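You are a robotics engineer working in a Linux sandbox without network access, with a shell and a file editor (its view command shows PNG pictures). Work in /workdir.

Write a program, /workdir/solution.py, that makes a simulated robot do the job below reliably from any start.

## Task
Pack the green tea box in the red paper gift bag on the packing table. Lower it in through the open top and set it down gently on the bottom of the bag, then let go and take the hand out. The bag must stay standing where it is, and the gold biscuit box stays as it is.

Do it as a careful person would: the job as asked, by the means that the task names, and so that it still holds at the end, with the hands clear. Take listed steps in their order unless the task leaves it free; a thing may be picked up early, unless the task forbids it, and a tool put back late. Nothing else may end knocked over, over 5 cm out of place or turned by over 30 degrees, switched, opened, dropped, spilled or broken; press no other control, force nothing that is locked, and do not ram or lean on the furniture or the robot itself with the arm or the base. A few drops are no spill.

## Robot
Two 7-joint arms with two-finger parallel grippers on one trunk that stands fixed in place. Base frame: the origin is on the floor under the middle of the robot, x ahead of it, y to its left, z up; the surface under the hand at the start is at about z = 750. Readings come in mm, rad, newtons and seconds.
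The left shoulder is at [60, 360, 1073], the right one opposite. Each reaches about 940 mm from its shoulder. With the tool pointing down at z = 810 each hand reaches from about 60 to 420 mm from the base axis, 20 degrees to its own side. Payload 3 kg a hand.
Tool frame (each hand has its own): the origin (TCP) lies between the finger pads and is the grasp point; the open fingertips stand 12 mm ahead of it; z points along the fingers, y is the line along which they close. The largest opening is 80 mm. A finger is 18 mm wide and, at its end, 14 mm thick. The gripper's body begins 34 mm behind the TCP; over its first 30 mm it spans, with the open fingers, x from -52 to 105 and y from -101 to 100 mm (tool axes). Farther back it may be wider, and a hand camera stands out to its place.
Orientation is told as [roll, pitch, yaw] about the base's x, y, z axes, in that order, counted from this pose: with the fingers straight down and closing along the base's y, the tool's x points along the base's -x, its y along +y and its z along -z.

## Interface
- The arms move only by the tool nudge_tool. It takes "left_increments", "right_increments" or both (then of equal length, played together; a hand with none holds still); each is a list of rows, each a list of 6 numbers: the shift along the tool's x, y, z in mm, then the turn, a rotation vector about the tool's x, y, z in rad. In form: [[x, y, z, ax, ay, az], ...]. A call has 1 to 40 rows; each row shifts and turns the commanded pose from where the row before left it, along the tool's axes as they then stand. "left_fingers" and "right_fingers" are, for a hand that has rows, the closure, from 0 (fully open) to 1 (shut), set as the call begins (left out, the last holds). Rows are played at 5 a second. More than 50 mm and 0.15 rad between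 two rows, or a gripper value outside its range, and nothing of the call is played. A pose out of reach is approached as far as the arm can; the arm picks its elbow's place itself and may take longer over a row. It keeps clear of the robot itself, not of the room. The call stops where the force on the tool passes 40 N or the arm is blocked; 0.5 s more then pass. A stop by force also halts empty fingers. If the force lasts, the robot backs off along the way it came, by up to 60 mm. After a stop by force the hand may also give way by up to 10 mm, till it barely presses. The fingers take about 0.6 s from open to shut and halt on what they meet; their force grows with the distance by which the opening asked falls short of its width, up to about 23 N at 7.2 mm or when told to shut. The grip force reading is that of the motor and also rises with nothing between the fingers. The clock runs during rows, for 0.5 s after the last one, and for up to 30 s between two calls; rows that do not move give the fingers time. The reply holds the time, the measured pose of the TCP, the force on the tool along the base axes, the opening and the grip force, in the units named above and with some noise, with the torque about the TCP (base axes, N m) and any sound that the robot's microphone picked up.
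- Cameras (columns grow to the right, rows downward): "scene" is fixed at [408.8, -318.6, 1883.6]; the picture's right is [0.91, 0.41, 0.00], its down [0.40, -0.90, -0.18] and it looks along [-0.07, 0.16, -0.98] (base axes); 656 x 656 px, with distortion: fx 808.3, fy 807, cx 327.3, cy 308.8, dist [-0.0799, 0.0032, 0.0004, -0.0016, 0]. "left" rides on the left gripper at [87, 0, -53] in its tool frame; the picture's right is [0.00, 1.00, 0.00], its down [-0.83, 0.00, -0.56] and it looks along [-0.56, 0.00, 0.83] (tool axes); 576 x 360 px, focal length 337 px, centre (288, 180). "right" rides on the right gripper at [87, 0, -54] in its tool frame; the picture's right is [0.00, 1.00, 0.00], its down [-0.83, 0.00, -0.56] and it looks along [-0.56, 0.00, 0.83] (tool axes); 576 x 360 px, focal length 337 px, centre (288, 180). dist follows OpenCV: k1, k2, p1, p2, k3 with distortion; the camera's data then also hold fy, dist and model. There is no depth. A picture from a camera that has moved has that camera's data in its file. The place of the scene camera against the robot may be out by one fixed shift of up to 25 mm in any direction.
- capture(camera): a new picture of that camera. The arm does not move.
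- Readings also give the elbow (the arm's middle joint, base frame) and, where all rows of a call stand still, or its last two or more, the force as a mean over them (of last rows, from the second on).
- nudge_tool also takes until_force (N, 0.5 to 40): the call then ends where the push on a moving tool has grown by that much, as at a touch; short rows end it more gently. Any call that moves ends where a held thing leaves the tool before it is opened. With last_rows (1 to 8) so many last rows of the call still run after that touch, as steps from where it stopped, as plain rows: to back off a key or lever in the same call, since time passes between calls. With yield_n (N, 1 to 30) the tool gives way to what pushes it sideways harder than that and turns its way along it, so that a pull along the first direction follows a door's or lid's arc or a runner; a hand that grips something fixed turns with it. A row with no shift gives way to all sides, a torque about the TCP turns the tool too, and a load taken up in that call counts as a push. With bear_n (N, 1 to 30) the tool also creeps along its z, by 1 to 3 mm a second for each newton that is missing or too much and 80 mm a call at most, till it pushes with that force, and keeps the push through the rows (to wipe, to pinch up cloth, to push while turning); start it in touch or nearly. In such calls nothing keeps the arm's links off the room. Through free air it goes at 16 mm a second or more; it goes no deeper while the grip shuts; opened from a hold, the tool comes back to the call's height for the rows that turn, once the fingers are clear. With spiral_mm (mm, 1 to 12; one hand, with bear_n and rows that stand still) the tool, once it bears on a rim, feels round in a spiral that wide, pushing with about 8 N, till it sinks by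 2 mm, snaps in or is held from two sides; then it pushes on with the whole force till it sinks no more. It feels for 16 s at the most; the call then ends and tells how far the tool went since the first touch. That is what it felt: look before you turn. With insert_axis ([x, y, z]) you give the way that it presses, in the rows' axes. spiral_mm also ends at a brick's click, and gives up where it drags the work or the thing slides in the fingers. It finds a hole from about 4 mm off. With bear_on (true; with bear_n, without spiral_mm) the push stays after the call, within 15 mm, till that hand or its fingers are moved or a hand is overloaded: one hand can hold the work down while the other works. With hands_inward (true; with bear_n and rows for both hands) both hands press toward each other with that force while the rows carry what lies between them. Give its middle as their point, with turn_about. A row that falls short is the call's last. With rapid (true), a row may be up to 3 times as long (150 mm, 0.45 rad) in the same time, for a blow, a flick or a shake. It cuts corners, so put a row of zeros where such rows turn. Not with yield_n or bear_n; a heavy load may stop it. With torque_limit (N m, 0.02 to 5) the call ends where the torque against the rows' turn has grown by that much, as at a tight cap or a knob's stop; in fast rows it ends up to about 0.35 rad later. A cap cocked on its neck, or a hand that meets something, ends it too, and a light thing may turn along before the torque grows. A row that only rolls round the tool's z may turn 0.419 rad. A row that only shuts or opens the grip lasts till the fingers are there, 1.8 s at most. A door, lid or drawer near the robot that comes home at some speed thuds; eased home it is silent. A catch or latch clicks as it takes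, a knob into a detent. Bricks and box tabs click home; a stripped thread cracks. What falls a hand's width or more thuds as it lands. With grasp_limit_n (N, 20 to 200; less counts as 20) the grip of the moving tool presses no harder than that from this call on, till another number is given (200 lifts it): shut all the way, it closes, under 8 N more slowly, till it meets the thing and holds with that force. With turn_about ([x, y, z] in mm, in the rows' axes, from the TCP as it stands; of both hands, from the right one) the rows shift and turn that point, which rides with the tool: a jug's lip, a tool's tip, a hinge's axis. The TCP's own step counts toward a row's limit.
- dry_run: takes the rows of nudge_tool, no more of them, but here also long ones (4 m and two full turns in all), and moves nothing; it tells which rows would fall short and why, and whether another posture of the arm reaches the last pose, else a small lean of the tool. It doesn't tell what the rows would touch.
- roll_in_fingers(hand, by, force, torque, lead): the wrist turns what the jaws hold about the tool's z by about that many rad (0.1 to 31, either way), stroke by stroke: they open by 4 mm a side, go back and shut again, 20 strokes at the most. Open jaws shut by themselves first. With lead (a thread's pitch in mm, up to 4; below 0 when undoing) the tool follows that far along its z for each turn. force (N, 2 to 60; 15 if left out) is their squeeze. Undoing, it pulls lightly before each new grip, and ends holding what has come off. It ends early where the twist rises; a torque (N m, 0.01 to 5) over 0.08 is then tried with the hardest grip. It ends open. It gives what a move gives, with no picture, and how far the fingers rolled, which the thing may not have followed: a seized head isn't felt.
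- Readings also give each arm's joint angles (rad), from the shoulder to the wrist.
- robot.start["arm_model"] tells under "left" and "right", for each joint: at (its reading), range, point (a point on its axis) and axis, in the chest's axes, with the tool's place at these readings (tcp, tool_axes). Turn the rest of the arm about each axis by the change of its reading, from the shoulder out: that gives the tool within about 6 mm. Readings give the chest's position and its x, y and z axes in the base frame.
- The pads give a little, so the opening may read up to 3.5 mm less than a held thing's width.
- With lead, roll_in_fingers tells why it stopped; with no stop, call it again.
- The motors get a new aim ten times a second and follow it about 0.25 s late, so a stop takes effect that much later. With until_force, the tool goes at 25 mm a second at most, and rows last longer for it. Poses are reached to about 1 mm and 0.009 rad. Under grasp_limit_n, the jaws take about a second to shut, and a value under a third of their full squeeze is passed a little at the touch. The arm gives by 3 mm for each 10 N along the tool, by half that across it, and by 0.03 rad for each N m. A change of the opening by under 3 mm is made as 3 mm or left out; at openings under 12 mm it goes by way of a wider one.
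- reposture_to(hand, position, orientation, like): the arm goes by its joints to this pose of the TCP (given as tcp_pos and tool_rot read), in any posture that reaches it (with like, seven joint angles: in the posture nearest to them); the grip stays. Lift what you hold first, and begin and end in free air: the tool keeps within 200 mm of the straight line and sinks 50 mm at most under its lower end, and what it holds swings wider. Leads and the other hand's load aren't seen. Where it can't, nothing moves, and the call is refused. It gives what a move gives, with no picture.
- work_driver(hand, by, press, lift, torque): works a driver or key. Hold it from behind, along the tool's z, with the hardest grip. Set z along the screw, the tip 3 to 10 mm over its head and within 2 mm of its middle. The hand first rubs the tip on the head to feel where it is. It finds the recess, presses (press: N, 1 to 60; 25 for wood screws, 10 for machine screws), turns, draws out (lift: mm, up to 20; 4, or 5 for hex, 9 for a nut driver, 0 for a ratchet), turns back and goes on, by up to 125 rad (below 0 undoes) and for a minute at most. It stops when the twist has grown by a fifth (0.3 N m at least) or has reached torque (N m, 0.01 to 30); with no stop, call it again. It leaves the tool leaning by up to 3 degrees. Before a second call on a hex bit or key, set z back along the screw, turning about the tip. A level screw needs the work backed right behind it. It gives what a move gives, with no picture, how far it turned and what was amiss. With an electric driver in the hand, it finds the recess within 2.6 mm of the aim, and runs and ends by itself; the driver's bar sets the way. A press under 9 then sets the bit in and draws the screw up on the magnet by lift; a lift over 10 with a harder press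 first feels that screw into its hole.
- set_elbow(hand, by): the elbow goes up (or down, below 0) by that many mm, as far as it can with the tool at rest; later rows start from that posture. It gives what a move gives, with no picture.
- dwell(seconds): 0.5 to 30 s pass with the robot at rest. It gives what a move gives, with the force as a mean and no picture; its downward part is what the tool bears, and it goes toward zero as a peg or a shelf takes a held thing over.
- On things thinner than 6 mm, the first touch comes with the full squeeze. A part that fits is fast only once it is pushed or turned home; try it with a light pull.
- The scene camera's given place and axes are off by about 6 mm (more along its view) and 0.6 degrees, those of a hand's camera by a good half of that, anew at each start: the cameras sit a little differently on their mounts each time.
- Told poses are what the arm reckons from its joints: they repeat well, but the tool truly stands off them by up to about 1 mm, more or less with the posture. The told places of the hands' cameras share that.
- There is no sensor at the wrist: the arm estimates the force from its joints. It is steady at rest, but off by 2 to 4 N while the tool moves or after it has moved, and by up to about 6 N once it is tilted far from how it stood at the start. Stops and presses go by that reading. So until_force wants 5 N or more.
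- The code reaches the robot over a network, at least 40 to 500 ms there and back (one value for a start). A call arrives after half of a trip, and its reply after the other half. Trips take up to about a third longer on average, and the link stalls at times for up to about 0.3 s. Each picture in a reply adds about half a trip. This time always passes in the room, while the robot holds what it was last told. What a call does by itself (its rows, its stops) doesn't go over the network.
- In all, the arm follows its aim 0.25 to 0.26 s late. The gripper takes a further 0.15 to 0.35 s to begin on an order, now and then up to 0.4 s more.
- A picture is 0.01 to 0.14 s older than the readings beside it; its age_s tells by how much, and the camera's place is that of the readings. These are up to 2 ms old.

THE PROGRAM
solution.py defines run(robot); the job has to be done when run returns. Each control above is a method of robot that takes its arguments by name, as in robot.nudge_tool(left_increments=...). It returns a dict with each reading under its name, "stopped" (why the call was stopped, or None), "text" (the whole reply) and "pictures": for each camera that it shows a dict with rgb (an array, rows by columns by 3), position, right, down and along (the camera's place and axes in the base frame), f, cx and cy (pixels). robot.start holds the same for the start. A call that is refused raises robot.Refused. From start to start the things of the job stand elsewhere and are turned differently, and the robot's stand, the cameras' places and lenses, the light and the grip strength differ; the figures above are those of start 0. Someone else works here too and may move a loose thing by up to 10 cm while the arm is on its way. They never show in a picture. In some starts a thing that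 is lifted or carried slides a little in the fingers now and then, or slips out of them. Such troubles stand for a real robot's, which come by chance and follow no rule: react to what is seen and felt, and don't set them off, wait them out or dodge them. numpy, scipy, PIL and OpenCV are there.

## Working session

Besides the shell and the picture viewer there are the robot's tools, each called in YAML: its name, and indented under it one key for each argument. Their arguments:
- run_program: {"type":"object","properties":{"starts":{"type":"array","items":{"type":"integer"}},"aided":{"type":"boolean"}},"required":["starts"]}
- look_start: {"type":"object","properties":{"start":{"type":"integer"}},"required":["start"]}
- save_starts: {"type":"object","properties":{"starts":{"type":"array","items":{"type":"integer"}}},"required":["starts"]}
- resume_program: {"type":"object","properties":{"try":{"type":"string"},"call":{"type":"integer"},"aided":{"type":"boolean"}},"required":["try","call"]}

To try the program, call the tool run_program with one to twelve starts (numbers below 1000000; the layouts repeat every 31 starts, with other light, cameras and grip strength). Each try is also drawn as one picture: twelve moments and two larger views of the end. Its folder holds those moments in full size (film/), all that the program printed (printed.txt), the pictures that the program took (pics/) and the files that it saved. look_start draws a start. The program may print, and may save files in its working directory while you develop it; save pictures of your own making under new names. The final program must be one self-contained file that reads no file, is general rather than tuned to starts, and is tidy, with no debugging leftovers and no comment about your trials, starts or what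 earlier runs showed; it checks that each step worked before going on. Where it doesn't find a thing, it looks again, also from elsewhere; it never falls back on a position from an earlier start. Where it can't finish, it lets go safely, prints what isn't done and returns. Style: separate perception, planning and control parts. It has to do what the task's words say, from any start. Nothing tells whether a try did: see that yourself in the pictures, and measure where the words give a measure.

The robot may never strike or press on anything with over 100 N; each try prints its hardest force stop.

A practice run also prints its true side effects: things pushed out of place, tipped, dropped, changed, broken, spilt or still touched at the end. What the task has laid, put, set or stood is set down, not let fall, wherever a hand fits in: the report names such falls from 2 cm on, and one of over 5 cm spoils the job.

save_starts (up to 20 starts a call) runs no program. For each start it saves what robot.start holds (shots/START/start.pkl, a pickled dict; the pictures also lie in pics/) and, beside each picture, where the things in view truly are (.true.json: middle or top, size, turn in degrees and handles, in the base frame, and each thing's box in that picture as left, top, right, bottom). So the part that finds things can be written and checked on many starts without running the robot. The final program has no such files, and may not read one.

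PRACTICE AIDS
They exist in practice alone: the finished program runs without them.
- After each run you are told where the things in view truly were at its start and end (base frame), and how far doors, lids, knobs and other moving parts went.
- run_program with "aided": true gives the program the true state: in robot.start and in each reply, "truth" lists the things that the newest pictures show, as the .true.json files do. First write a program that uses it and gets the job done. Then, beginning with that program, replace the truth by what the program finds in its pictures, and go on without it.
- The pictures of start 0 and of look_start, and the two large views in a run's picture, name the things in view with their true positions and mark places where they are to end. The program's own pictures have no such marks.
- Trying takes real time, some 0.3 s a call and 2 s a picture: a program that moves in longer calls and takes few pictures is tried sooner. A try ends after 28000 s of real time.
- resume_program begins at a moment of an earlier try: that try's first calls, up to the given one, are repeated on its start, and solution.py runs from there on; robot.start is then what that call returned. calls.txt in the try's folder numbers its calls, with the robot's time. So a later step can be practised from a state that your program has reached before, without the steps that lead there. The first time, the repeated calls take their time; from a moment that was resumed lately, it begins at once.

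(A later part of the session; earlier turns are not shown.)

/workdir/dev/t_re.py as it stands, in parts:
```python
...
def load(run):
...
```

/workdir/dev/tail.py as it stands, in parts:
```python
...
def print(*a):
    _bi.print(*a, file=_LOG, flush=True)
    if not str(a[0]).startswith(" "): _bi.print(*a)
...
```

```bash
cd /workdir && python3 - <<'E'
import glob,json
c=[l.split() for l in open('runs/051_start180/calls.txt')]
caps=[(x[0],x[1]) for x in c if x[-1]=='capture']
ps=[f for f in sorted(glob.glob('runs/051_start180/pics/*.json')) if '/000_' not in f and 'true' not in f]
print(len(caps),len(ps))
for a,f in zip(caps,ps):
    d=json.load(open(f)); print(a,f.split('/')[-1],d['position'],d['along'])
E
head -3 runs/051_start180/calls.txt; tail -3 runs/051_start180/calls.txt
```

```text
44 44
('3', '8.2') 004_left.json [500.6, 47.4, 1356.0] [0.1484, -0.0074, -0.9889]
('5', '12.5') 006_left.json [360.5, 323.7, 1281.8] [0.1454, 0.0024, -0.9894]
('7', '15.4') 009_left.json [511.2, 327.5, 1279.9] [0.144, 0.0014, -0.9896]
('11', '27.0') 015_right.json [357.1, 227.5, 967.9] [-0.0016, 0.8324, -0.5541]
('13', '31.7') 017_right.json [355.5, 260.3, 887.3] [0.0052, 0.8315, -0.5554]
('20', '52.9') 027_left.json [501.2, 50.3, 1357.0] [-0.1462, 0.0109, -0.9892]
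('22', '57.2') 029_left.json [356.7, 357.9, 1280.0] [-0.1563, -0.0001, -0.9877]
('24', '60.0') 032_left.json [506.5, 330.5, 1280.7] [-0.1464, 0.0033, -0.9893]
('28', '86.9') 038_right.json [355.8, 264.9, 968.3] [0.026, 0.834, -0.5513]
('30', '91.7') 040_right.json [354.9, 297.0, 887.4] [0.0346, 0.8292, -0.5578]
('35', '104.7') 047_right.json [572.1, -0.6, 1226.5] [-0.833, -0.0279, -0.5525]
('42', '129.6') 057_left.json [501.2, 49.6, 1356.6] [-0.1468, 0.0087, -0.9891]
('44', '135.0') 059_left.json [281.5, 268.2, 1280.8] [0.0009, -0.1446, -0.9895]
('48', '159.9') 064_left.json [248.2, 252.8, 1026.2] [0.2471, -0.0176, -0.9688]
('50', '164.4') 067_left.json [219.7, 254.7, 946.3] [0.2451, -0.0177, -0.9693]
('54', '175.9') 072_left.json [218.2, 255.8, 963.2] [0.2556, -0.0183, -0.9666]
('60', '188.2') 079_left.json [502.3, 50.1, 1355.4] [-0.1514, 0.0098, -0.9885]
('62', '192.4') 081_left.json [297.0, 250.8, 1280.4] [-0.0131, -0.1503, -0.9885]
('64', '195.1') 083_left.json [506.4, 330.0, 1279.8] [0.0002, -0.1479, -0.989]
('67', '217.7') 087_left.json [262.2, 259.5, 1032.2] [0.2399, -0.0176, -0.9706]
('69', '222.2') 089_left.json [234.4, 263.1, 951.0] [0.2502, -0.024, -0.9679]
('72', '231.8') 093_left.json [366.5, 416.8, 972.5] [0.0187, 0.2556, -0.9666]
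('78', '246.5') 100_left.json [500.4, 51.1, 1358.0] [-0.1496, 0.0055, -0.9888]
('81', '258.7') 103_left.json [373.6, 478.2, 1280.0] [-0.1496, 0.0177, -0.9885]
('84', '270.5') 107_left.json [504.3, 330.4, 1280.4] [-0.1481, 0.002, -0.989]
('87', '278.5') 110_left.json [383.7, 579.5, 967.8] [-0.1026, -0.8267, -0.5533]
('89', '283.2') 113_left.json [379.9, 546.3, 888.5] [-0.0965, -0.8229, -0.5599]
('95', '295.8') 119_left.json [501.6, 49.9, 1357.1] [-0.1506, 0.0093, -0.9886]
('97', '300.0') 122_left.json [366.7, 449.6, 1278.6] [-0.1447, 0.0014, -0.9895]
('99', '302.8') 124_left.json [506.1, 331.3, 1280.0] [-0.1503, -0.0021, -0.9887]
('102', '322.6') 128_left.json [376.6, 557.8, 968.3] [-0.0825, -0.8272, -0.5559]
('104', '327.3') 130_left.json [374.0, 524.1, 888.4] [-0.0825, -0.8267, -0.5567]
('110', '339.7') 137_left.json [501.8, 50.3, 1357.4] [-0.1521, 0.0056, -0.9883]
('112', '344.0') 139_left.json [362.6, 425.6, 1279.9] [-0.1443, 0.0045, -0.9896]
('114', '346.9') 141_left.json [505.7, 331.4, 1280.3] [-0.1481, -0.0026, -0.9889]
('118', '372.0') 146_left.json [359.2, 391.5, 1027.4] [0.0222, 0.2453, -0.9692]
('120', '376.7') 148_left.json [358.5, 361.6, 945.3] [0.0231, 0.2458, -0.9691]
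('123', '382.7') 152_left.json [335.1, 477.1, 964.4] [0.0202, 0.2492, -0.9682]
('129', '397.4') 158_left.json [498.2, 50.6, 1359.5] [-0.1448, 0.005, -0.9895]
('132', '409.4') 162_left.json [340.2, 542.2, 1281.2] [-0.1451, 0.0166, -0.9893]
('136', '422.7') 166_left.json [351.0, 643.6, 967.4] [-0.0955, -0.8263, -0.5551]
('138', '427.4') 168_left.json [348.6, 611.4, 888.4] [-0.0834, -0.8262, -0.5573]
('143', '440.5') 174_left.json [575.2, 92.9, 1230.1] [-0.8235, 0.1147, -0.5556]
('151', '476.1') 183_left.json [501.8, 50.4, 1355.2] [-0.1551, 0.0073, -0.9878]
1 4.5 s nudge_tool
2 8.1 s nudge_tool
3 8.2 s capture
149 472.4 s nudge_tool
150 475.9 s nudge_tool
151 476.1 s capture
```

View /workdir/runs/051_start180/film.png

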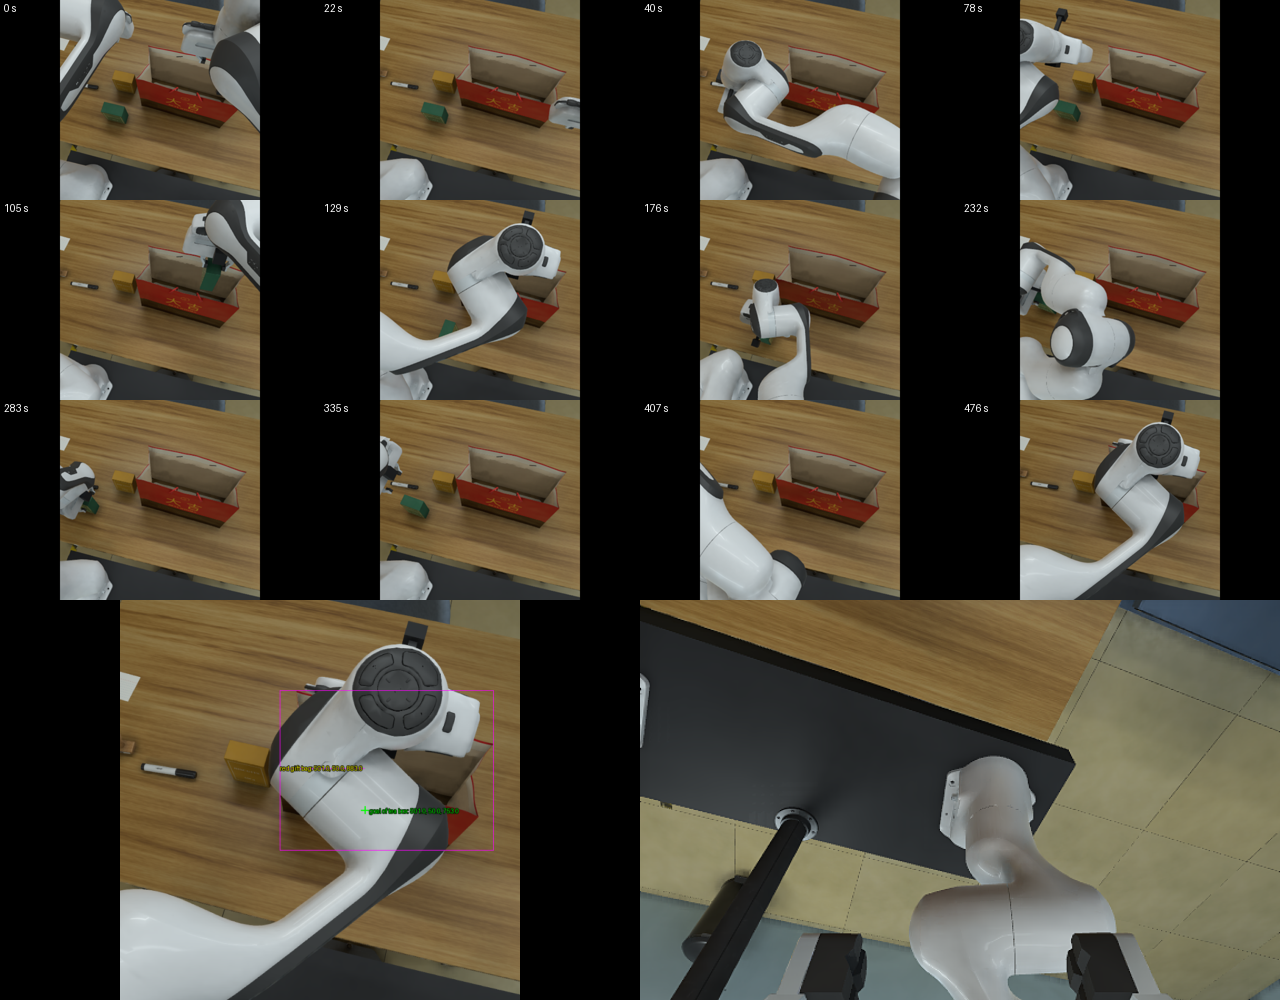

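```bash
cd /workdir && cp solution.py dev/solution_final_v11.py && md5sum solution.py runs/051_start180/solution.py && sed -n 46,56p runs/051_start180/calls.txt && cat > solution.py <<'E'
def run(robot):
    print(robot.start["text"])
    print({k: v for k, v in robot.start.items() if k.startswith("left")})
E
```

```text
5917a8f72d5e2e4168d3f570672baa87  solution.py
5917a8f72d5e2e4168d3f570672baa87  runs/051_start180/solution.py
46 155.6 s reposture_to
47 159.7 s nudge_tool
48 159.9 s capture
49 164.2 s nudge_tool
50 164.4 s capture
51 166.7 s nudge_tool
52 171.1 s nudge_tool
53 175.8 s nudge_tool
54 175.9 s capture
55 177.2 s nudge_tool
56 178.9 s nudge_tool
```

resume_program:
  try: "051_start180"
  call: 52

```text
start 180: the program ran to its end; ended at 171 s after 0 calls; force stops 1, the hardest at 40 N; side effects: gift is still touched; picture: runs/052_start180/film.png
truly, at the start (base frame, mm): tea box middle [356.0, 330.0, 815.0], turned -90.0 degrees; red gift bag middle [501.0, 50.0, 883.0]; red cord middle [437.0, 54.0, 1009.0]
truly, at the end (base frame, mm): tea box middle [326.0, 366.0, 815.0], turned 40.0 degrees; red gift bag middle [501.0, 50.0, 883.0]; biscuit box middle [506.0, 330.0, 815.0], turned -90.0 degrees; marker pen middle [465.0, 530.0, 759.0], turned -86.0 degrees; red cord middle [437.0, 54.0, 1009.0]; rubber stamp middle [500.0, 665.0, 789.0], turned -85.0 degrees
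time: 171.1
left_tcp_pos: [327.0, 364.7, 888.6]
left_tool_rot: [0.005, 0.351, 0.705]
left_wrist_force: [-0.1, 1.7, 2.1]
left_torque: [-0.16, 0.08, 0.14]
left_gripper_width: 45.6
left_grip_force: 0.3
left_joint angles: [-1.306, -1.012, 1.344, 2.838, 1.082, 1.443, -0.239]
left_elbow: [70.1, 90.1, 1255.9]
right_tcp_pos: [336.2, -197.2, 1325.6]
right_tool_rot: [-0.002, -0.002, -2.805]
right_wrist_force: [-1.1, 0.4, -0.2]
right_torque: [-0.09, -0.08, 0.05]
right_gripper_width: 55.9
right_grip_force: 0.0
right_joint angles: [0.414, -0.654, 0.068, 2.018, 0.045, 1.778, -3.002]
right_elbow: [-59.0, -405.9, 1374.0]
left joints allow a turn about the tool's z of: [3.84, -2.443]
chest position: [0.0, 0.1, 1073.0]
chest axes: [[1.0, 0.0, 0.0001], [0.0, 1.0, 0.0], [-0.0001, 0.0, 1.0]]
stops so far: 1, the hardest at 40 N
stopped in row 19 (left hand): the force on the tool passed its limit at 40 N (the readings are from after the stop); the commanded pose is now the measured one
{'left_tcp_pos': [327.0, 364.7, 888.6], 'left_tool_rot': [0.005, 0.351, 0.705], 'left_wrist_force': [-0.1, 1.7, 2.1], 'left_torque': [-0.16, 0.08, 0.14], 'left_gripper_width': 45.6, 'left_grip_force': 0.3, 'left_joint angles': [-1.306, -1.012, 1.344, 2.838, 1.082, 1.443, -0.239], 'left_elbow': [70.1, 90.1, 1255.9], "left joints allow a turn about the tool's z of": [3.84, -2.443]}
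```

```bash
cd /workdir && cp dev/solution_final_v11.py solution.py && md5sum solution.py && cat src/2_planning.py | sed -n 1,330p
```

```text
5917a8f72d5e2e4168d3f570672baa87  solution.py
# ======================================================================================================
# Planning
# ======================================================================================================

FULL_OPENING = 80.0
CAMERA_IN_TOOL = np.array([87.0, 0.0, -54.0])
CAMERA_SLANT = np.radians(34.2)     # between the hand camera's view and the fingers
LOOK_AHEAD = np.radians(8.5)        # the middle of the picture's free part lies this far above its centre
TRAVEL_Z = RIM_Z + 45.0             # the lowest point of hand and load stays above this on the way
FLOORS = (TABLE_Z + 20.0, TABLE_Z + 150.0, TRAVEL_Z)    # a load goes no higher than it has to
PARKING_Z, PARKING_RADIUS = RIM_Z + 280.0, 320.0        # of an idle hand, from its shoulder
PILLAR_SIZE = (150.0, 150.0, 480.0)                     # what of an arm stays round its shoulder in any posture
SWIVELS = (0.0, 0.5, -0.5)          # turns of the upper arm that give different postures for one pose
STAND_OFF = 85.0                    # from where a grasp is checked, along the fingers
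RELEASE_OPENING = 56.0
AMPLE = 12.0                        # the room left to things that are not to be touched
MARGINS = ((AMPLE, 6.0), (1.0,), (-8.0,))               # less will do where things stand too close for more

PACKING_LEAN = np.radians(22.0)
PACKING_OFFSET, PACKING_DEPTH = 28.0, 9.0     # the grip's place: behind the box's middle, below its top
ENTRY_ALONG = 56.0                            # the hand passes between the cord handle and the bag's end

# A box that is lost on the way up comes down about where the leaning fingers point, and tumbles on from there.
FALL_BEHIND, FALL_ROOMS = 110.0, (150.0, 90.0)

# The way in: the TCP's place across the bag, its height, and how much of an eased lean may still be left.
# The box enters in the middle, the hand steps back to let the camera in, then forward for its rear housing.
ENTRY = ((-28, 460, 1.0), (-28, 370, 0.8), (-28, 310, 0.45), (-51, 292, 0), (-51, 268, 0), (-39, 248, 0), (-39, 225, 0),
         (-43, 180, 0))

# Tipping a flat box up: one fingertip hooks behind it while the other presses on its top. Each row holds the
# box's turn, the hook's shift outward and upward from its circle round the front edge, and the hand's roll.
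HOOK = np.array([0.0, -40.0, 12.0])
HOOK_BEARING, HOOK_RADIUS, PIVOT_AHEAD = np.radians(19.8), 95.7, 50.0
TIPPING = ((0, -13, 5, -9), (0, 0, 5, -9), (0, 0, -8.5, -9), (0, 0, -8.5, -9), (12, 0, -8.5, 3), (24, 0, -8, 15),
           (36, 0, -5, 27), (48, 0, -1, 35), (60, 0, 0, 36), (72, 0, 2, 36), (86, 0, 6, 36))

# Dragging a box under the fingertips: they lean, so as to bear on it with an edge, and turn it only along a wide bend.
FINGERTIP = np.array([9.0, 7.0, 12.0])
DRAG_OPENINGS, DRAG_BEND = (64.0, 30.0), 120.0

# Spheres (x, y, z, radius) in the tool's frame: palm, rear housing, camera, flange and wrist; then one finger.
HAND_SPHERES = np.array([*([0, y, z, 26] for y in (-76, -38, 0, 38, 76) for z in (-61, -88)),
                         [-40, 0, -65, 23], [92.5, 0, -68, 18.5], [55, 0, -85, 12],
                         [0, 70, -133, 27], [0, -70, -133, 27],
                         [0, 0, -140, 46], [0, 0, -190, 50], [0, 0, -240, 50]], float)
FINGER_SPHERES = np.array([*([x, 7, z, 7] for x in (-3, 3) for z in (4, -7)),
                           [0, 11, -19, 10], [0, 15, -31, 11]], float)
BOX_EDGES = np.array([p for p in product(np.linspace(-0.5, 0.5, 5), repeat=3) if np.sum(np.abs(p) == 0.5) > 1])


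@dataclass
class Scene:
    bag: Bag = None
    tea: Block = None
    gold: Block = None
    clutter: Clutter = None

    @property
    def bystanders(self):
        """What no part of the robot may touch while it handles the tea box."""
        return [thing for thing in (self.bag and self.bag.block, self.gold, self.clutter) if thing]

    @property
    def everything(self):
        return self.bystanders + [self.tea] * bool(self.tea)


def as_spheres(points):
    return np.column_stack([points, np.zeros(len(points))])


def edge_spheres(box):
    return as_spheres(box.centre + (BOX_EDGES * box.size) @ box.axes.T)


def hand_spheres(pose, opening):
    finger = FINGER_SPHERES + [0, opening / 2, 0, 0]
    spheres = np.vstack([HAND_SPHERES, finger, finger * [1, -1, 1, 1]])
    return np.column_stack([pose.point + spheres[:, :3] @ pose.axes.T, spheres[:, 3]])


def lowest(spheres):
    return np.min(spheres[:, 2] - spheres[:, 3])


def gap_to(spheres, obstacles):
    return min((np.min(obstacle.distance(spheres[:, :3]) - spheres[:, 3]) for obstacle in obstacles), default=np.inf)


def gap_between(spheres, others):
    return np.min(cdist(spheres[:, :3], others[:, :3]) - spheres[:, 3:] - others[:, 3])


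def first_of(plans):
    return next(filter(None, plans), None)


# ---- One arm -----------------------------------------------------------------------------------------

class Chain:
    """The kinematics of one arm."""

    def __init__(self, hand, model, chest, joints, tool):
        self.hand, self.tool = hand, Frame(np.zeros(3), np.eye(3))
        self.outward = 1.0 if hand == "left" else -1.0
        self.rest = np.array(model["at"], float)
        self.points = chest.point + np.array(model["point"]) @ chest.axes.T
        self.axes = np.array(model["axis"]) @ chest.axes.T
        self.axes /= np.linalg.norm(self.axes, axis=1, keepdims=True)
        self.low, self.high = (np.array(model["range"]) + [0.15, -0.15]).T
        self.middle = (self.low + self.high) / 2
        self.low[[3, 5]] = 0.62, 0.2        # a straight elbow or wrist can't follow a line
        self.pillars = [Block.resting(self.shoulder * [1, side, 1], 0.0, PILLAR_SIZE) for side in (1, -1)]
        self.twists = np.zeros((len(self.rest), 4, 4))
        self.twists[:, :3, :3] = np.cross(np.eye(3), self.axes[:, None])
        self.twists[:, :3, 3] = np.cross(self.points, self.axes)
        moved = self.forward(joints)[2]
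        self.tool = Frame((tool.point - moved.point) @ moved.axes, moved.axes.T @ tool.axes)
        points, _, stretched = self.forward(np.where(np.arange(len(joints)) == 3, self.low, joints))
        self.span = np.linalg.norm(points[5] - self.shoulder)
        self.wrist = (points[5] - stretched.point) @ stretched.axes

    @property
    def shoulder(self):
        return self.points[0]

    def forward(self, joints):
        """The points and axes of the joints, and the tool's frame."""
        angles = (joints - self.rest)[:, None, None]
        turns = np.eye(4) + np.sin(angles) * self.twists + (1 - np.cos(angles)) * (self.twists @ self.twists)
        links = np.array(list(accumulate(turns, np.matmul)))
        turned, shifts = links[:, :3, :3], links[:, :3, 3]
        return ((turned @ self.points[..., None])[..., 0] + shifts, (turned @ self.axes[..., None])[..., 0],
                Frame(turned[-1] @ self.tool.point + shifts[-1], turned[-1] @ self.tool.axes))

    def is_too_far(self, pose):
        """Whether the wrist would have to be farther from the shoulder than the arm is long."""
        x, y, z = (self.shoulder - pose.point) @ pose.axes
        return np.hypot(np.hypot(x, y) - np.hypot(*self.wrist[:2]), z - self.wrist[2]) > self.span + 3.0

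    def track(self, joints, pose, length=500.0):
        """The nearest joints that give the pose, or None."""
        for _ in range(10):
            points, axes, tool = self.forward(joints)
            turn = cv2.Rodrigues(pose.axes @ tool.axes.T)[0][:, 0]
            error = np.concatenate([(pose.point - tool.point) / length, turn])
            if np.linalg.norm(error) < 2e-3:
                return joints
            jacobian = np.hstack([np.cross(axes, tool.point - points) / length, axes]).T
            joints = joints + jacobian.T @ np.linalg.solve(jacobian @ jacobian.T + 1e-4 * np.eye(6), error)
        return None

    def link_spheres(self, joints):
        points, axes, _ = self.forward(joints)
        wrist, bulge = points[5], -78 * self.outward * axes[5]
        upper_arm = np.linspace(points[0], points[2], 4)[1:]
        forearm = np.linspace(points[3], wrist, 5)[:-1] + np.outer([0, 0.2, 0.6, 0.9], bulge)
        centres = np.vstack([upper_arm, forearm, wrist, wrist + bulge / 2, wrist + bulge])
        return np.column_stack([centres, [70] * 3 + [70, 60, 45, 42] + [52] * 3])


@dataclass(frozen=True, eq=False)
class Stance:
    """An arm's state: where it is, how far its fingers are open and what they hold, in the tool's frame."""
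    chain: Chain
    pose: Pose
    joints: np.ndarray
    opening: float = FULL_OPENING
    load: Block = None

    def tool_spheres(self, pose):
        """Hand and load, were the hand in that pose."""
        hand = hand_spheres(pose, self.opening)
        return np.vstack([hand, edge_spheres(self.load.carried_by(pose))]) if self.load else hand

    @cached_property
    def spheres(self):
        return np.vstack([self.tool_spheres(self.pose), self.chain.link_spheres(self.joints)])

    @property
    def room_to_pillars(self):
        """What is left over the room that hand and wrist need from them."""
        hand, wrist = self.spheres[:len(HAND_SPHERES)], self.spheres[-3:]
        return min(gap_to(hand, self.chain.pillars) - 50.0, gap_to(wrist, self.chain.pillars) - 10.0)

    def above(self, pose, floor=TRAVEL_Z):
        """That pose, raised as far as hand and load need to be above the floor."""
        return pose.shifted(max(floor - lowest(self.tool_spheres(pose)), 0) * UP)


@dataclass
class Motion:
    start: Stance
    waypoints: list
    stances: list     # close together along the way

    @property
    def hand(self):
        return self.start.chain.hand

    @property
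    def end(self):
        return self.stances[-1]

    @property
    def spheres(self):
        return np.vstack([stance.spheres for stance in self.stances])

    def keeps_clear(self, obstacles, margin):
        """Whether it stays that far from each obstacle, or draws away from one that it begins nearer to."""
        for obstacle in obstacles:
            at_start = gap_to(self.start.spheres, [obstacle]) - 1.0
            for stance in self.stances:
                gone = flat_distance(stance.pose.point, self.start.pose.point)
                if gap_to(stance.spheres, [obstacle]) < min(margin, at_start + 0.1 * gone):
                    return False
        return (lowest(self.spheres) > TABLE_Z - 10.0
                and min(stance.room_to_pillars for stance in self.stances) > min(0.0, self.start.room_to_pillars - 1.0))


def follow(stance, waypoints):
    """The motion along the waypoints, or None if the arm can't make it."""
    if any(map(stance.chain.is_too_far, waypoints)):
        return None
    low, high = np.minimum(stance.chain.low, stance.joints - 0.02), np.maximum(stance.chain.high, stance.joints + 0.02)
    stances = [stance]
    for waypoint in waypoints:
        for pose in stances[-1].pose.steps_to(waypoint, 25.0 if stance.load else 50.0, 0.25):
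            joints = stance.chain.track(stances[-1].joints, pose)
            if joints is None or np.any((joints < low) | (joints > high)):
                return None
            stances.append(replace(stance, pose=pose, joints=joints))
    return Motion(stance, list(waypoints), stances[1:])


def plainest(stance, target, swivel):
    """The arm in its plainest posture, facing the target, with the upper arm turned by swivel."""
    chain = stance.chain
    joints = np.array([azimuth(target - chain.shoulder) - swivel, 0.0, swivel, 1.6, 0.0, 1.5, chain.middle[6]])
    return replace(stance, pose=Pose.of(chain.forward(joints)[2]), joints=joints)


def repostured(stance, swivel):
    """The same pose, reached from the plainest posture; or None."""
    motion = follow(plainest(stance, stance.pose.point, swivel), [stance.pose])
    return motion and motion.end


# ---- Free motions ------------------------------------------------------------------------------------

def plan_travel(stance, goal, obstacles, margin=AMPLE, floor=TRAVEL_Z):
    """Up to the floor, over and down to the goal, turning whichever way round the wrist allows."""
    start, end = stance.above(stance.pose, floor), stance.above(goal, floor)
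    if stance.chain.is_too_far(goal) or stance.chain.is_too_far(end):
        return None
    short = wrap(end.heading - start.heading)
    inward = at_height(stance.chain.shoulder - (start.point + end.point) / 2, 0)
    swings = [short] + [short - np.copysign(2 * np.pi, short)] * (floor >= TRAVEL_Z)
    for detour, swing in product((0.0, 0.2, -0.3), swings):
        over = [start.towards(end, share, swing).shifted(np.sin(np.pi * share) * detour * inward)
                for share in np.linspace(0, 1, 7)]
        motion = follow(stance, [stance.above(pose, floor) for pose in over] + [goal])
        if motion and motion.keeps_clear(obstacles, margin):
            return motion
    return None


def can_leave(stance, way, obstacles, margin):
    """Whether the arm can go that way and then straight up."""
    motion = follow(stance, way + [stance.above(way[-1])])
    return bool(motion) and motion.keeps_clear(obstacles, margin)


def plan_stroke(stance, way, obstacles, margin):
    """The motion along that way, if it keeps clear and the arm can rise from its end."""
    motion = follow(stance, way)
    clear = motion and motion.keeps_clear(obstacles, margin) and can_leave(motion.end, way[-1:], obstacles, margin)
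    return motion if clear else None


def plan_lift(stance, obstacles):
    """Take hand and load up over the bag's height, drifting away from whatever stands close."""
    def crowding(motion):
        gaps = np.array([gap_to(passing.spheres, obstacles) for passing in motion.stances])
        return np.sum(np.maximum(25.0 - gaps, 0) ** 2) + flat_distance(stance.pose.point, motion.end.pose.point)

    drifts = [np.zeros(3)] + [25.0 * direction(stance.pose.heading + k * np.pi / 4) for k in range(8)]
    raised = (stance.pose.shifted(drift + 60 * UP) for drift in drifts)
    motions = (follow(stance, [pose, stance.above(pose)]) for pose in raised)
    return min(filter(None, motions), key=crowding, default=None)


def look_pose(target, heading, distance, slant):
    """The pose whose camera sees the target from that distance, and that far from straight above on its own side."""
    pose = Pose(target + distance * (np.cos(slant) * UP + np.sin(slant) * direction(heading)),
                heading, slant - CAMERA_SLANT + LOOK_AHEAD)
    return pose.shifted(-pose.axes @ CAMERA_IN_TOOL)


def plan_look(stances, target, headings, distance, obstacles):
    """A motion to see the target from as nearly above as an arm can; earlier stances are preferred."""
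    for slants, stance in product(((0, -12, 12), (-24, 24, -36, 36)), stances):
        near_first = sorted(headings, key=lambda heading: abs(wrap(heading - stance.pose.heading)))
        for slant, heading in product(np.radians(slants), near_first):
            goal = stance.above(look_pose(target, heading, distance, slant), TRAVEL_Z + 30)
            motion = plan_travel(stance, goal, obstacles)
            if motion:
                return motion
    return None


def plan_giving_way(idle, busy, swept, obstacles, margin):
    """The shortest motion that takes the idle arm out of the space that the busy one is going to sweep.

    The hand ends high and near its own shoulder, where no furniture stands; it rises last if the busy arm is above it.
    """
    shoulder = at_height(idle.chain.shoulder, PARKING_Z)
    bearing, needed = azimuth(idle.pose.point - shoulder), min(margin, gap_between(idle.spheres, busy.spheres)) - 10
    for swing, turn in product(idle.chain.outward * np.radians(np.arange(0, 130, 10)), (0.0, 1.0, -1.0)):
        pose = Pose(shoulder + PARKING_RADIUS * direction(bearing + swing), idle.pose.heading + swing + turn, 0.0)
        if gap_between(idle.tool_spheres(pose), swept) < margin + 30:
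            continue
        for z in (PARKING_Z, idle.above(pose.raised_to(TRAVEL_Z)).point[2]):
            away = plan_travel(idle, pose.raised_to(z), obstacles)
            motion = away and follow(idle, away.waypoints + [pose])
            if (motion and gap_between(motion.end.spheres, swept) > margin
                    and gap_between(motion.spheres, busy.spheres) > needed):
                return motion
    return None
```

```bash
cd /workdir && sed -n 330,800p src/2_planning.py
```

```text
    return None


# ---- Picking up and putting down ---------------------------------------------------------------------

@dataclass(frozen=True, eq=False)
class Grip:
    """How the fingers take a resting box across its width."""
    heading: float      # about the box's length, one way or the other
    lean: float
    offset: float       # of the TCP from the box's middle, away from the camera
    depth: float        # of the TCP below the box's top
    opening: float

    def on(self, box):
        heading = self.heading + wrap(box.yaw - self.heading, np.pi)
        top = box.centre + box.size[2] / 2 * UP
        return Pose(top - self.offset * direction(heading) - self.depth * UP, heading, self.lean)


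@dataclass
class Pick:
    grip: Grip
    approach: Motion
    descent: Motion
    loaded: Stance


def hand_sweep(pose, opening):
    """The space that the open hand needs between a pose and its stand-off."""
    return np.vstack([hand_spheres(pose.backed(back), opening) for back in np.linspace(0, STAND_OFF, 7)])


def hand_fits(grip, scene, margin):
    spheres = hand_sweep(grip.on(scene.tea), grip.opening)
    return gap_to(spheres, scene.bystanders) > margin and gap_to(spheres, [scene.tea]) > 2.0


def plan_pick(stance, grip, scene, margin):
    if not hand_fits(grip, scene, margin):
        return None
    pose = grip.on(scene.tea)
    approach = plan_travel(replace(stance, opening=grip.opening), pose.backed(STAND_OFF), scene.everything, margin)
    descent = approach and follow(approach.end, [pose])
    if not descent or not descent.keeps_clear(scene.bystanders, margin):
        return None
    loaded = replace(descent.end, opening=scene.tea.size[1], load=scene.tea.seen_from(pose))
    return Pick(grip, approach, descent, loaded)


def resting_pose(pose, load):
    """That pose at the height at which the load touches the table."""
    return pose.shifted((TABLE_Z - load.carried_by(pose).corners[:, 2].min()) * UP)


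def level_lean(pose, load):
    """The lean nearest to the pose's at which the load stands level."""
    height_axis = load.carried_by(pose).axes[:, 2]
    return pose.lean - wrap(np.arctan2(height_axis @ direction(pose.heading), height_axis[2]), np.pi / 2)


def as_resting(box):
    """A level box with its sides named as it rests."""
    upward = int(np.argmax(np.abs(box.axes[2])))
    length, width = sorted(set(range(3)) - {upward}, key=lambda axis: -box.size[axis])
    size = tuple(box.size[axis] for axis in (length, width, upward))
    return Block.resting(box.centre, azimuth(box.axes[:, length]), size)


def has_room_to_put(pose, load, obstacles, margin):
    resting = resting_pose(pose, load)
    spheres = np.vstack([hand_sweep(resting, RELEASE_OPENING), edge_spheres(load.carried_by(resting))])
    return gap_to(spheres, obstacles) > margin


def plan_put(stance, pose, obstacles, margin, floor):
    """Carry the load to just above where it rests with the hand in that pose."""
    if not has_room_to_put(pose, stance.load, obstacles, margin):
        return None
    resting = resting_pose(pose, stance.load)
    motion = plan_travel(stance, resting.shifted(15 * UP), obstacles, margin, floor)
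    freed = motion and replace(motion.end, opening=RELEASE_OPENING, load=None)
    return motion if freed and can_leave(freed, [resting, resting.backed(STAND_OFF)], obstacles, margin) else None


# ---- Into the bag ------------------------------------------------------------------------------------

@dataclass(frozen=True, eq=False)
class Entry:
    """One of the ways into the bag."""
    side: int           # towards which end
    twist: float        # turns the camera towards the bag's middle
    ease: float         # less lean above the bag, where the arm reaches less far

    def waypoints(self, bag, lean=PACKING_LEAN):
        heading = bag.yaw + np.pi / 2 + self.side * self.twist
        return [Pose(bag.point(self.side * ENTRY_ALONG, across - 60 * np.sin(self.ease * share), height),
                     heading, lean - self.ease * share) for across, height, share in ENTRY]


@dataclass
class Packing:
    entry: Entry
    carry: Motion
    descent: Motion
    rim_gap: float      # between wrist and rim when the box stands on the bottom


def plan_packing(stance, scene):
    """Carry the held box over the bag and lower it to the bottom, by the plainest way that leaves the wrist room."""
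    rim, packings = as_spheres(scene.bag.rim_points + 4 * UP), []
    for ease, twist in product(np.radians([0, 10, 20]), np.radians([5, 13])):
        for entry in (Entry(side, twist, ease) for side in (1, -1)):
            waypoints = entry.waypoints(scene.bag)
            carry = plan_travel(stance, waypoints[0], scene.bystanders)
            descent = carry and follow(carry.end, waypoints[1:] + [resting_pose(waypoints[-1], stance.load)])
            if descent:
                rim_gap = gap_between(stance.chain.link_spheres(descent.end.joints), rim)
                packings.append(Packing(entry, carry, descent, rim_gap))
        if any(packing.rim_gap > -4.0 for packing in packings):
            break
    usable = [packing for packing in packings if packing.rim_gap > -10.0]
    return max(usable, key=lambda packing: packing.rim_gap, default=None)


def packing_grips(box):
    return [Grip(box.yaw + flip, PACKING_LEAN, PACKING_OFFSET, PACKING_DEPTH, opening)
            for opening, flip in product((70.0, 54.0), (0.0, np.pi))]


def room_to_fall(grip, scene):
    """The bare table round the spot where the box would come down if that grip lost it on the way up."""
    spot = at_height(scene.tea.centre, TABLE_Z) - FALL_BEHIND * direction(grip.on(scene.tea).heading)
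    return gap_to(as_spheres([spot]), scene.bystanders)


def can_pack(stance, scene):
    """Whether that arm could lower the box into the bag at all."""
    box = Block.resting(np.zeros(2), 0.0, UPRIGHT)
    loaded = replace(stance, opening=UPRIGHT[1], load=box.seen_from(packing_grips(box)[0].on(box)))
    return any(plan_packing(plainest(loaded, scene.bag.centre, swivel), scene) for swivel in SWIVELS)


# ---- The next step -----------------------------------------------------------------------------------

@dataclass
class Pack:
    """Take the upright box into the bag."""
    pick: Pick
    lift: Motion


@dataclass
class Move:
    """Take the box and put it down elsewhere or another way up."""
    pick: Pick
    carry: Motion


@dataclass
class Tip:
    """Turn the flat box, which is too wide to grip, onto its side."""
    approach: Motion
    stroke: Motion
    after: Block


@dataclass
class Drag:
    """Slide the box over the table under the fingertips."""
    approach: Motion
    stroke: Motion
    after: Block


def shifting_grips(box):
    """Grips for taking the box elsewhere as it is, the plainest first, each with the lean at which it is let go."""
    leans, offsets = (0, -20, 20, -35, 35, -50), (0, 18, -18, 35, -35)
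    holds = sorted(product(leans, offsets), key=lambda hold: abs(hold[0]) + abs(hold[1]))
    return [(Grip(box.yaw + flip, np.radians(lean), offset, depth, opening), np.radians(lean))
            for (opening, depth), (lean, offset), flip in product(((70.0, 14.0), (54.0, 9.0)), holds, (0.0, np.pi))]


def standing_grips(box):
    """Grips near one end of a box on its side, each with the lean at which the box then stands upright."""
    return [(Grip(box.yaw + flip, lean, -np.sign(lean) * 45.0, 22.0, opening), lean - np.sign(lean) * np.pi / 2)
            for opening, lean, flip in product((70.0, 56.0), np.radians([-45, 35, -55, -35]), (0.0, np.pi))]


def tipping_way(box, outward, side):
    pivot = at_height(box.centre, TABLE_Z) + PIVOT_AHEAD * direction(outward)
    way = []
    for turn, ahead, higher, roll in TIPPING:
        bearing = HOOK_BEARING + np.radians(turn)
        hook = (pivot + (ahead - HOOK_RADIUS * np.cos(bearing)) * direction(outward)
                + (higher + HOOK_RADIUS * np.sin(bearing)) * UP)
        pose = Pose(hook, outward + side * np.pi / 2, 0.0, side * np.radians(roll))
        way.append(pose.shifted(-pose.axes @ (HOOK * [1, side, 1])))
    return way


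def pressing_poses(box, opening):
    """Poses in which both fingertips touch the box's top, the most central and upright first."""
    spots = [box.axes @ [along, across, box.size[2] / 2] for along, across in product((0, 40, -40), (0, 22, -22))]
    for spot, lean, bearing in product(sorted(spots, key=np.linalg.norm), np.radians([15, -15, 30, -30, 45, -45]),
                                       np.radians(np.arange(90, 450, 30))):
        pose = Pose(box.centre + spot, box.yaw + bearing, lean)
        tips = pose.point + np.outer([1, -1], (opening / 2 + FINGERTIP[1]) * pose.axes[:, 1])
        if np.all(box.distance(tips - 10 * UP) < -5.0):
            yield pose.shifted(-pose.axes @ (FINGERTIP * [np.sign(lean), 0, 1]))


def sliding_path(box, goal):
    turn = wrap(goal.yaw - box.yaw, np.pi)
    return [Block.resting(box.centre + share * (goal.centre - box.centre), box.yaw + share * turn, box.size)
            for share in np.linspace(0, 1, 9)]


def can_slide(box, goal, obstacles):
    """Whether the way is long enough for the turn, and leaves room or at least no less than there is."""
    if flat_distance(box.centre, goal.centre) < 20 + DRAG_BEND * abs(wrap(goal.yaw - box.yaw, np.pi)):
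        return False
    gaps = (gap_to(edge_spheres(block), obstacles) for block in sliding_path(box, goal))
    needed = min(AMPLE / 2, next(gaps) - 1.0)
    return all(gap > needed for gap in gaps)


class StepPlanner:
    """Finds the step that takes the tea box on: from flat to its side, from there upright, from there into the bag.

    Where there is no room or no reach for that, the box is first shifted to a place that has both.
    """

    def __init__(self, stances, packers, fall_room=None):
        self.stances, self.packers, self.fall_room = stances, packers, fall_room
        self.packing_stances = [stance for stance in stances if stance.chain.hand in packers]
        self.readiness = {}

    def next_step(self, scene, wary):
        """Ways that leave the box room to fall come first; if wary, it is even shifted for the sake of that room."""
        planners = [StepPlanner(self.stances, self.packers, room) for room in FALL_ROOMS] + [self]
        if scene.tea.size == FLAT:
            plans = [self.tipping, self.dragging]
        elif scene.tea.size == ON_SIDE:
            plans = [planner.standing_up for planner in planners] + [self.shifting, self.dragging]
        elif wary:
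            plans = [plan for planner in planners for plan in (planner.packing, planner.shifting)]
        else:
            plans = [planner.packing for planner in planners] + [planner.shifting for planner in planners]
        return first_of(plan(scene, margin) for margins in MARGINS for plan in plans for margin in margins)

    def roomy_grips(self, scene, spare=0.0):
        """The grips for packing that leave the room to fall that is asked for, the widest and roomiest first."""
        rooms = {grip: room_to_fall(grip, scene) for grip in packing_grips(scene.tea)}
        grips = [grip for grip in rooms if not self.fall_room or rooms[grip] > self.fall_room + spare]
        return sorted(grips, key=lambda grip: (-grip.opening, -rooms[grip]))

    def is_ready(self, scene):
        """Whether the box could be taken on from there with room to spare."""
        place = (*scene.tea.centre.round(), round(wrap(scene.tea.yaw, np.pi), 2))
        if place not in self.readiness:
            onward = {FLAT: self.tipping, ON_SIDE: self.standing_up, UPRIGHT: self.packing}[scene.tea.size]
            self.readiness[place] = bool(onward(scene, AMPLE + 5))
        return self.readiness[place]

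    @staticmethod
    def free_places(scene, size, stances):
        """Bare places for a box of that size within easy reach of those arms; near and roomy ones first."""
        places = level_grid(30.0, TABLE_Z).reshape(-1, 3)
        reach = cdist(places[:, :2], [stance.chain.shoulder[:2] for stance in stances])
        room = np.min([thing.distance(places) for thing in scene.bystanders], axis=0) - np.hypot(*size[:2]) / 2
        crowding = np.interp(room, (0.0, 60.0, 130.0), (270.0, 90.0, 0.0))
        cost = np.linalg.norm(places - scene.tea.centre, axis=1) + crowding
        usable = np.any((reach > 330) & (reach < 690), axis=1) & (room > 5.0)
        return places[usable][np.argsort(cost[usable])]

    def packing(self, scene, margin):
        for stance, grip in product(self.packing_stances, self.roomy_grips(scene)):
            pick = plan_pick(stance, grip, scene, margin)
            lift = pick and plan_lift(pick.loaded, scene.bystanders)
            if lift and plan_packing(lift.end, scene):
                return Pack(pick, lift)
        return None

    def picks(self, grips, scene, margin):
        """The first few picks from each stance with those grips, each with its lean for letting go."""
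        for stance in self.stances:
            picks = ((plan_pick(stance, grip, scene, margin), lean) for grip, lean in grips)
            yield from islice((pair for pair in picks if pair[0]), 3)

    def endings(self, loaded, lean, scene):
        """Poses at which the held box can be let go, each with the scene that it leaves; short ways first."""
        size = as_resting(loaded.load.carried_by(replace(loaded.pose, lean=lean))).size
        places = self.free_places(scene, size, self.packing_stances)[:240 if self.fall_room else 60]
        swings = [0, 45, -45, 90, -90] + [135, -135, 170, -170] * (size != scene.tea.size)
        options = sorted(product(enumerate(places), swings), key=lambda option: option[0][0] + abs(option[1]) / 15)
        for (_, place), swing in options:
            pose = Pose(np.zeros(3), loaded.pose.heading + np.radians(swing), lean)
            pose = pose.shifted(place - at_height(loaded.load.carried_by(pose).centre, 0))
            after = replace(scene, tea=Block.resting(place, pose.heading, size))
            grips = self.roomy_grips(after, 15.0) if size == UPRIGHT else list(dict(standing_grips(after.tea)))
            if (grips and (size != scene.tea.size or displacement(after.tea, scene.tea, 65.0) > 20.0)
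                    and has_room_to_put(pose, loaded.load, scene.bystanders, AMPLE)
                    and any(hand_fits(grip, after, AMPLE + 5) for grip in grips)):
                yield pose, after

    def moving(self, grips, scene, margin):
        choices = ((pick, *ending) for pick, lean in self.picks(grips, scene, margin)
                   for ending in islice(self.endings(pick.loaded, lean, scene), 70))
        floors = FLOORS[:1] if self.fall_room else FLOORS
        for floor, same_choices in zip(floors, tee(choices, len(floors))):
            for pick, pose, after in same_choices:
                carry = plan_put(pick.loaded, pose, scene.bystanders, AMPLE, floor)
                if carry and self.is_ready(after):
                    return Move(pick, carry)
        return None

    def shifting(self, scene, margin):
        return self.moving(shifting_grips(scene.tea), scene, margin)

    def standing_up(self, scene, margin):
        return self.moving(standing_grips(scene.tea), scene, margin)

    def stroking(self, way, opening, scene, margin):
        """The approach to a way of the open fingers and the stroke along it, or None."""
        stances = [replace(stance, opening=opening) for stance in self.stances
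                   if not any(map(stance.chain.is_too_far, way))]
        if not stances or gap_to(np.vstack([hand_spheres(pose, opening) for pose in way]), scene.bystanders) < margin:
            return None
        for chain in dict.fromkeys(stance.chain for stance in stances):
            trial = repostured(Stance(chain, way[0], chain.rest), 0.0)
            for stance in stances if trial and follow(trial, way[1:]) else ():
                approach = stance.chain is chain and plan_travel(stance, way[0], scene.everything, margin)
                stroke = approach and plan_stroke(approach.end, way[1:], scene.bystanders, margin)
                if stroke:
                    return approach, stroke
        return None

    def tipping(self, scene, margin):
        box = scene.tea
        landings = {outward: Block.resting(box.centre + (PIVOT_AHEAD + 30) * direction(outward), box.yaw, ON_SIDE)
                    for outward in (box.yaw + np.pi / 2, box.yaw - np.pi / 2)}
        room = {outward: gap_to(edge_spheres(landed), scene.bystanders) for outward, landed in landings.items()}
        for outward, side in product(sorted(room, key=room.get, reverse=True), (1, -1)):
            way = tipping_way(box, outward, side)
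            way = [way[0].shifted(STAND_OFF * UP), *way, way[-1].shifted(STAND_OFF * UP)]
            motions = room[outward] > max(margin, 1.0) and self.stroking(way, FULL_OPENING, scene, margin)
            if motions:
                return Tip(*motions, landings[outward])
        return None

    def drag_goals(self, scene):
        """Where the box could slide: to where it can be taken on, else one slide short of that, else to more room."""
        box, obstacles, direct, indirect = scene.tea, scene.bystanders, [], []
        places = self.free_places(scene, box.size, self.stances)[:150]
        for place, turn in product(places, np.radians([0, 30, -30, 60, -60, 89])):
            goal = Block.resting(place, box.yaw + turn, box.size)
            if can_slide(box, goal, obstacles):
                direct.append(goal)
                if self.is_ready(replace(scene, tea=goal)):
                    yield goal
            else:
                indirect.append(goal)
        targets = list(islice((goal for goal in indirect if self.is_ready(replace(scene, tea=goal))), 6))
        stopovers = (goal for goal in direct if any(can_slide(goal, target, obstacles) for target in targets))
        yield from islice(stopovers, 20)
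        rooms = {goal: gap_to(edge_spheres(goal), obstacles) for goal in [box] + direct}
        yield from sorted((goal for goal in direct if rooms[goal] > rooms[box] + 15), key=rooms.get, reverse=True)[:20]

    def dragging(self, scene, margin):
        presses = ((opening, pose) for opening in DRAG_OPENINGS for pose in pressing_poses(scene.tea, opening)
                   if not all(stance.chain.is_too_far(pose) for stance in self.stances)
                   and gap_to(hand_sweep(pose, opening), scene.bystanders) > margin)
        presses = list(islice(presses, 80))
        for goal in islice(self.drag_goals(scene), 40) if presses else ():
            for opening, pose in presses:
                way = [pose.going_with(scene.tea, box) for box in sliding_path(scene.tea, goal)]
                way = [pose.backed(STAND_OFF), *way, way[-1].shifted(STAND_OFF * UP)]
                motions = self.stroking(way, opening, scene, margin)
                if motions:
                    return Drag(*motions, goal)
        return None


def poses_to_put_back(stance, taken_from, scene):
    """Where a held box can be let go: where it came from, or else at the nearest free places."""
    yield taken_from
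    endings = StepPlanner([stance], [stance.chain.hand]).endings(stance, level_lean(taken_from, stance.load), scene)
    yield from (pose for pose, _ in islice(endings, 20))
```

```bash
cd /workdir && cat dev/ed.py dev/build.sh dev/many.sh; sed -n 1,140p src/0_head.py; wc -l dev/fake.py
```

```text
def sub(p,a,b):
    s=open(p).read(); assert s.count(a)==1,(p,a,s.count(a)); open(p,'w').write(s.replace(a,b))
def between(p,a,b,new):
    s=open(p).read(); i=s.index(a); j=s.index(b,i) if b else len(s); open(p,'w').write(s[:i]+new+s[j:])
H,V,P,C,J='src/0_head.py','src/1_perception.py','src/2_planning.py','src/3_control.py','src/4_job.py'
#!/bin/bash
cd /workdir; cat src/[0-9]_*.py > dev/sol.py; cp dev/sol.py solution.py
if [ -n "$1" ]; then cat dev/$1 >> solution.py; fi
#!/bin/bash
# many.sh "seed size" ... : all layouts for each, two at a time; results in /tmp/many_*.txt
cd /workdir; export OMP_NUM_THREADS=1 OPENBLAS_NUM_THREADS=1
[ "$1" = n ] && { shift; python3 dev/fake.py 0-31 | cut -c1-200; }
printf '%s\n' "$@" | xargs -P 2 -I{} bash -c 'timeout 1500 python3 dev/fake.py 0-31 {} > "/tmp/many_$(echo {} | tr -d " ").txt" 2>&1'
for a in "$@"; do f="/tmp/many_$(echo $a | tr -d ' ').txt"; echo "== $a: $(grep -c 'OK [0-9]*s' $f) OK"; grep 'Setback\|Not done\|Error\| [0-9][0-9][0-9]s$' $f | cut -c1-420; done
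"""Pack the green tea box in the red paper gift bag.

The hand with its camera is as wide as the bag's mouth, and the bag is deeper than the hand is long.
So the box is gripped near one upper corner with the hand leaning towards its camera: the lean keeps
the forearm above the rim and lets the hand enter one side after the other. It goes in beside the
cord handle, which hangs into the middle of the bag.

Lengths are in mm, angles in rad, places in the base frame. The parts: shapes, perception, planning,
control, and the job itself.
"""
from copy import copy
from dataclasses import dataclass, replace
from functools import cached_property
from itertools import accumulate, islice, product, tee

import cv2
import numpy as np
from scipy.ndimage import map_coordinates
from scipy.optimize import least_squares
from scipy.spatial.distance import cdist
from scipy.spatial.transform import Rotation

# ======================================================================================================
# Shapes
# ======================================================================================================

HANDS = ("left", "right")
UP = np.array([0.0, 0.0, 1.0])
TABLE_Z = 750.0
RIM_Z = TABLE_Z + 296.0     # where the pale lining meets the red edge
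BAG_SIZE = (368.0, 166.0, 305.0)

# Length, width and height of a box as it stands upright, lies on its narrow side or lies flat.
UPRIGHT, ON_SIDE, FLAT = (90.0, 45.0, 130.0), (130.0, 45.0, 90.0), (130.0, 90.0, 45.0)

# The rim from above, anticlockwise: x along the bag, y away from the robot. The ends are folded in.
HALF_RIM = np.array([[0, -73], [75, -70], [150, -68], [182, -69.5], [171.5, -35], [161, 0], [171.5, 35],
                     [182, 68.5], [150, 69.5], [75, 76], [0, 80.5]])
RIM_OUTLINE = np.vstack([HALF_RIM, HALF_RIM[-2:0:-1] * [-1, 1]])


def direction(angle):
    return np.array([np.cos(angle), np.sin(angle), 0.0])


def yaw_matrix(angle):
    cos, sin = np.cos(angle), np.sin(angle)
    return np.array([[cos, -sin, 0.0], [sin, cos, 0.0], [0.0, 0.0, 1.0]])


def turn_matrix(vector):
    return cv2.Rodrigues(np.asarray(vector, float))[0]


def turn_vector(matrix):
    return Rotation.from_matrix(matrix).as_rotvec()


def azimuth(vector):
    return float(np.arctan2(vector[1], vector[0]))


def wrap(angle, period=2 * np.pi):
    return (angle + period / 2) % period - period / 2


def at_height(point, z):
    return np.array([point[0], point[1], z], float)


def flat_distance(a, b):
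    return float(np.hypot(a[0] - b[0], a[1] - b[1]))


@dataclass(frozen=True, eq=False)
class Frame:
    """A measured tool pose; the columns of axes are the tool's x, y and z."""
    point: np.ndarray
    axes: np.ndarray


@dataclass(frozen=True, eq=False)
class Pose:
    """A tool pose, told by how it differs from one with the fingers straight down.

    heading is the azimuth of the side that carries the camera; lean tilts the wrist to that side, and
    roll tilts it to the right of that.
    """
    point: np.ndarray
    heading: float
    lean: float
    roll: float = 0.0

    @cached_property
    def axes(self):
        return yaw_matrix(self.heading) @ turn_matrix([0, self.lean, 0]) @ turn_matrix([np.pi + self.roll, 0, 0])

    @staticmethod
    def of(frame):
        heading, lean, roll = Rotation.from_matrix(frame.axes).as_euler("ZYX")
        return Pose(frame.point, heading, lean, wrap(roll - np.pi))

    def shifted(self, shift):
        return replace(self, point=self.point + shift)

    def raised_to(self, z):
        return replace(self, point=at_height(self.point, z))

    def backed(self, distance):
        return self.shifted(-distance * self.axes[:, 2])

    def going_with(self, box, moved):
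        """The pose that is to the moved box what this one is to the box."""
        turn = wrap(moved.yaw - box.yaw, np.pi)
        point = moved.centre + yaw_matrix(turn) @ (self.point - box.centre)
        return replace(self, point=point, heading=self.heading + turn)

    def towards(self, goal, share, swing):
        """That share of the way to the goal, on which the heading turns by swing in all."""
        return Pose(self.point + share * (goal.point - self.point), self.heading + share * swing,
                    self.lean + share * (goal.lean - self.lean), self.roll + share * (goal.roll - self.roll))

    def steps_to(self, goal, shift, turn):
        """Even steps to the goal, none longer than shift and turn; the heading takes the short way."""
        swing = wrap(goal.heading - self.heading)
        angle = np.linalg.norm([swing, goal.lean - self.lean, goal.roll - self.roll])
        count = max(1, int(np.ceil(max(np.linalg.norm(goal.point - self.point) / shift, angle / turn))))
        return [self.towards(goal, share, swing) for share in np.arange(1, count + 1) / count]


@dataclass(frozen=True, eq=False)
class Block:
    """A cuboid; the columns of axes run along its length, width and height."""
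    centre: np.ndarray
    axes: np.ndarray
    size: tuple

    SIGNS = np.array(list(product((-0.5, 0.5), repeat=3)))

    @staticmethod
98 dev/fake.py
```

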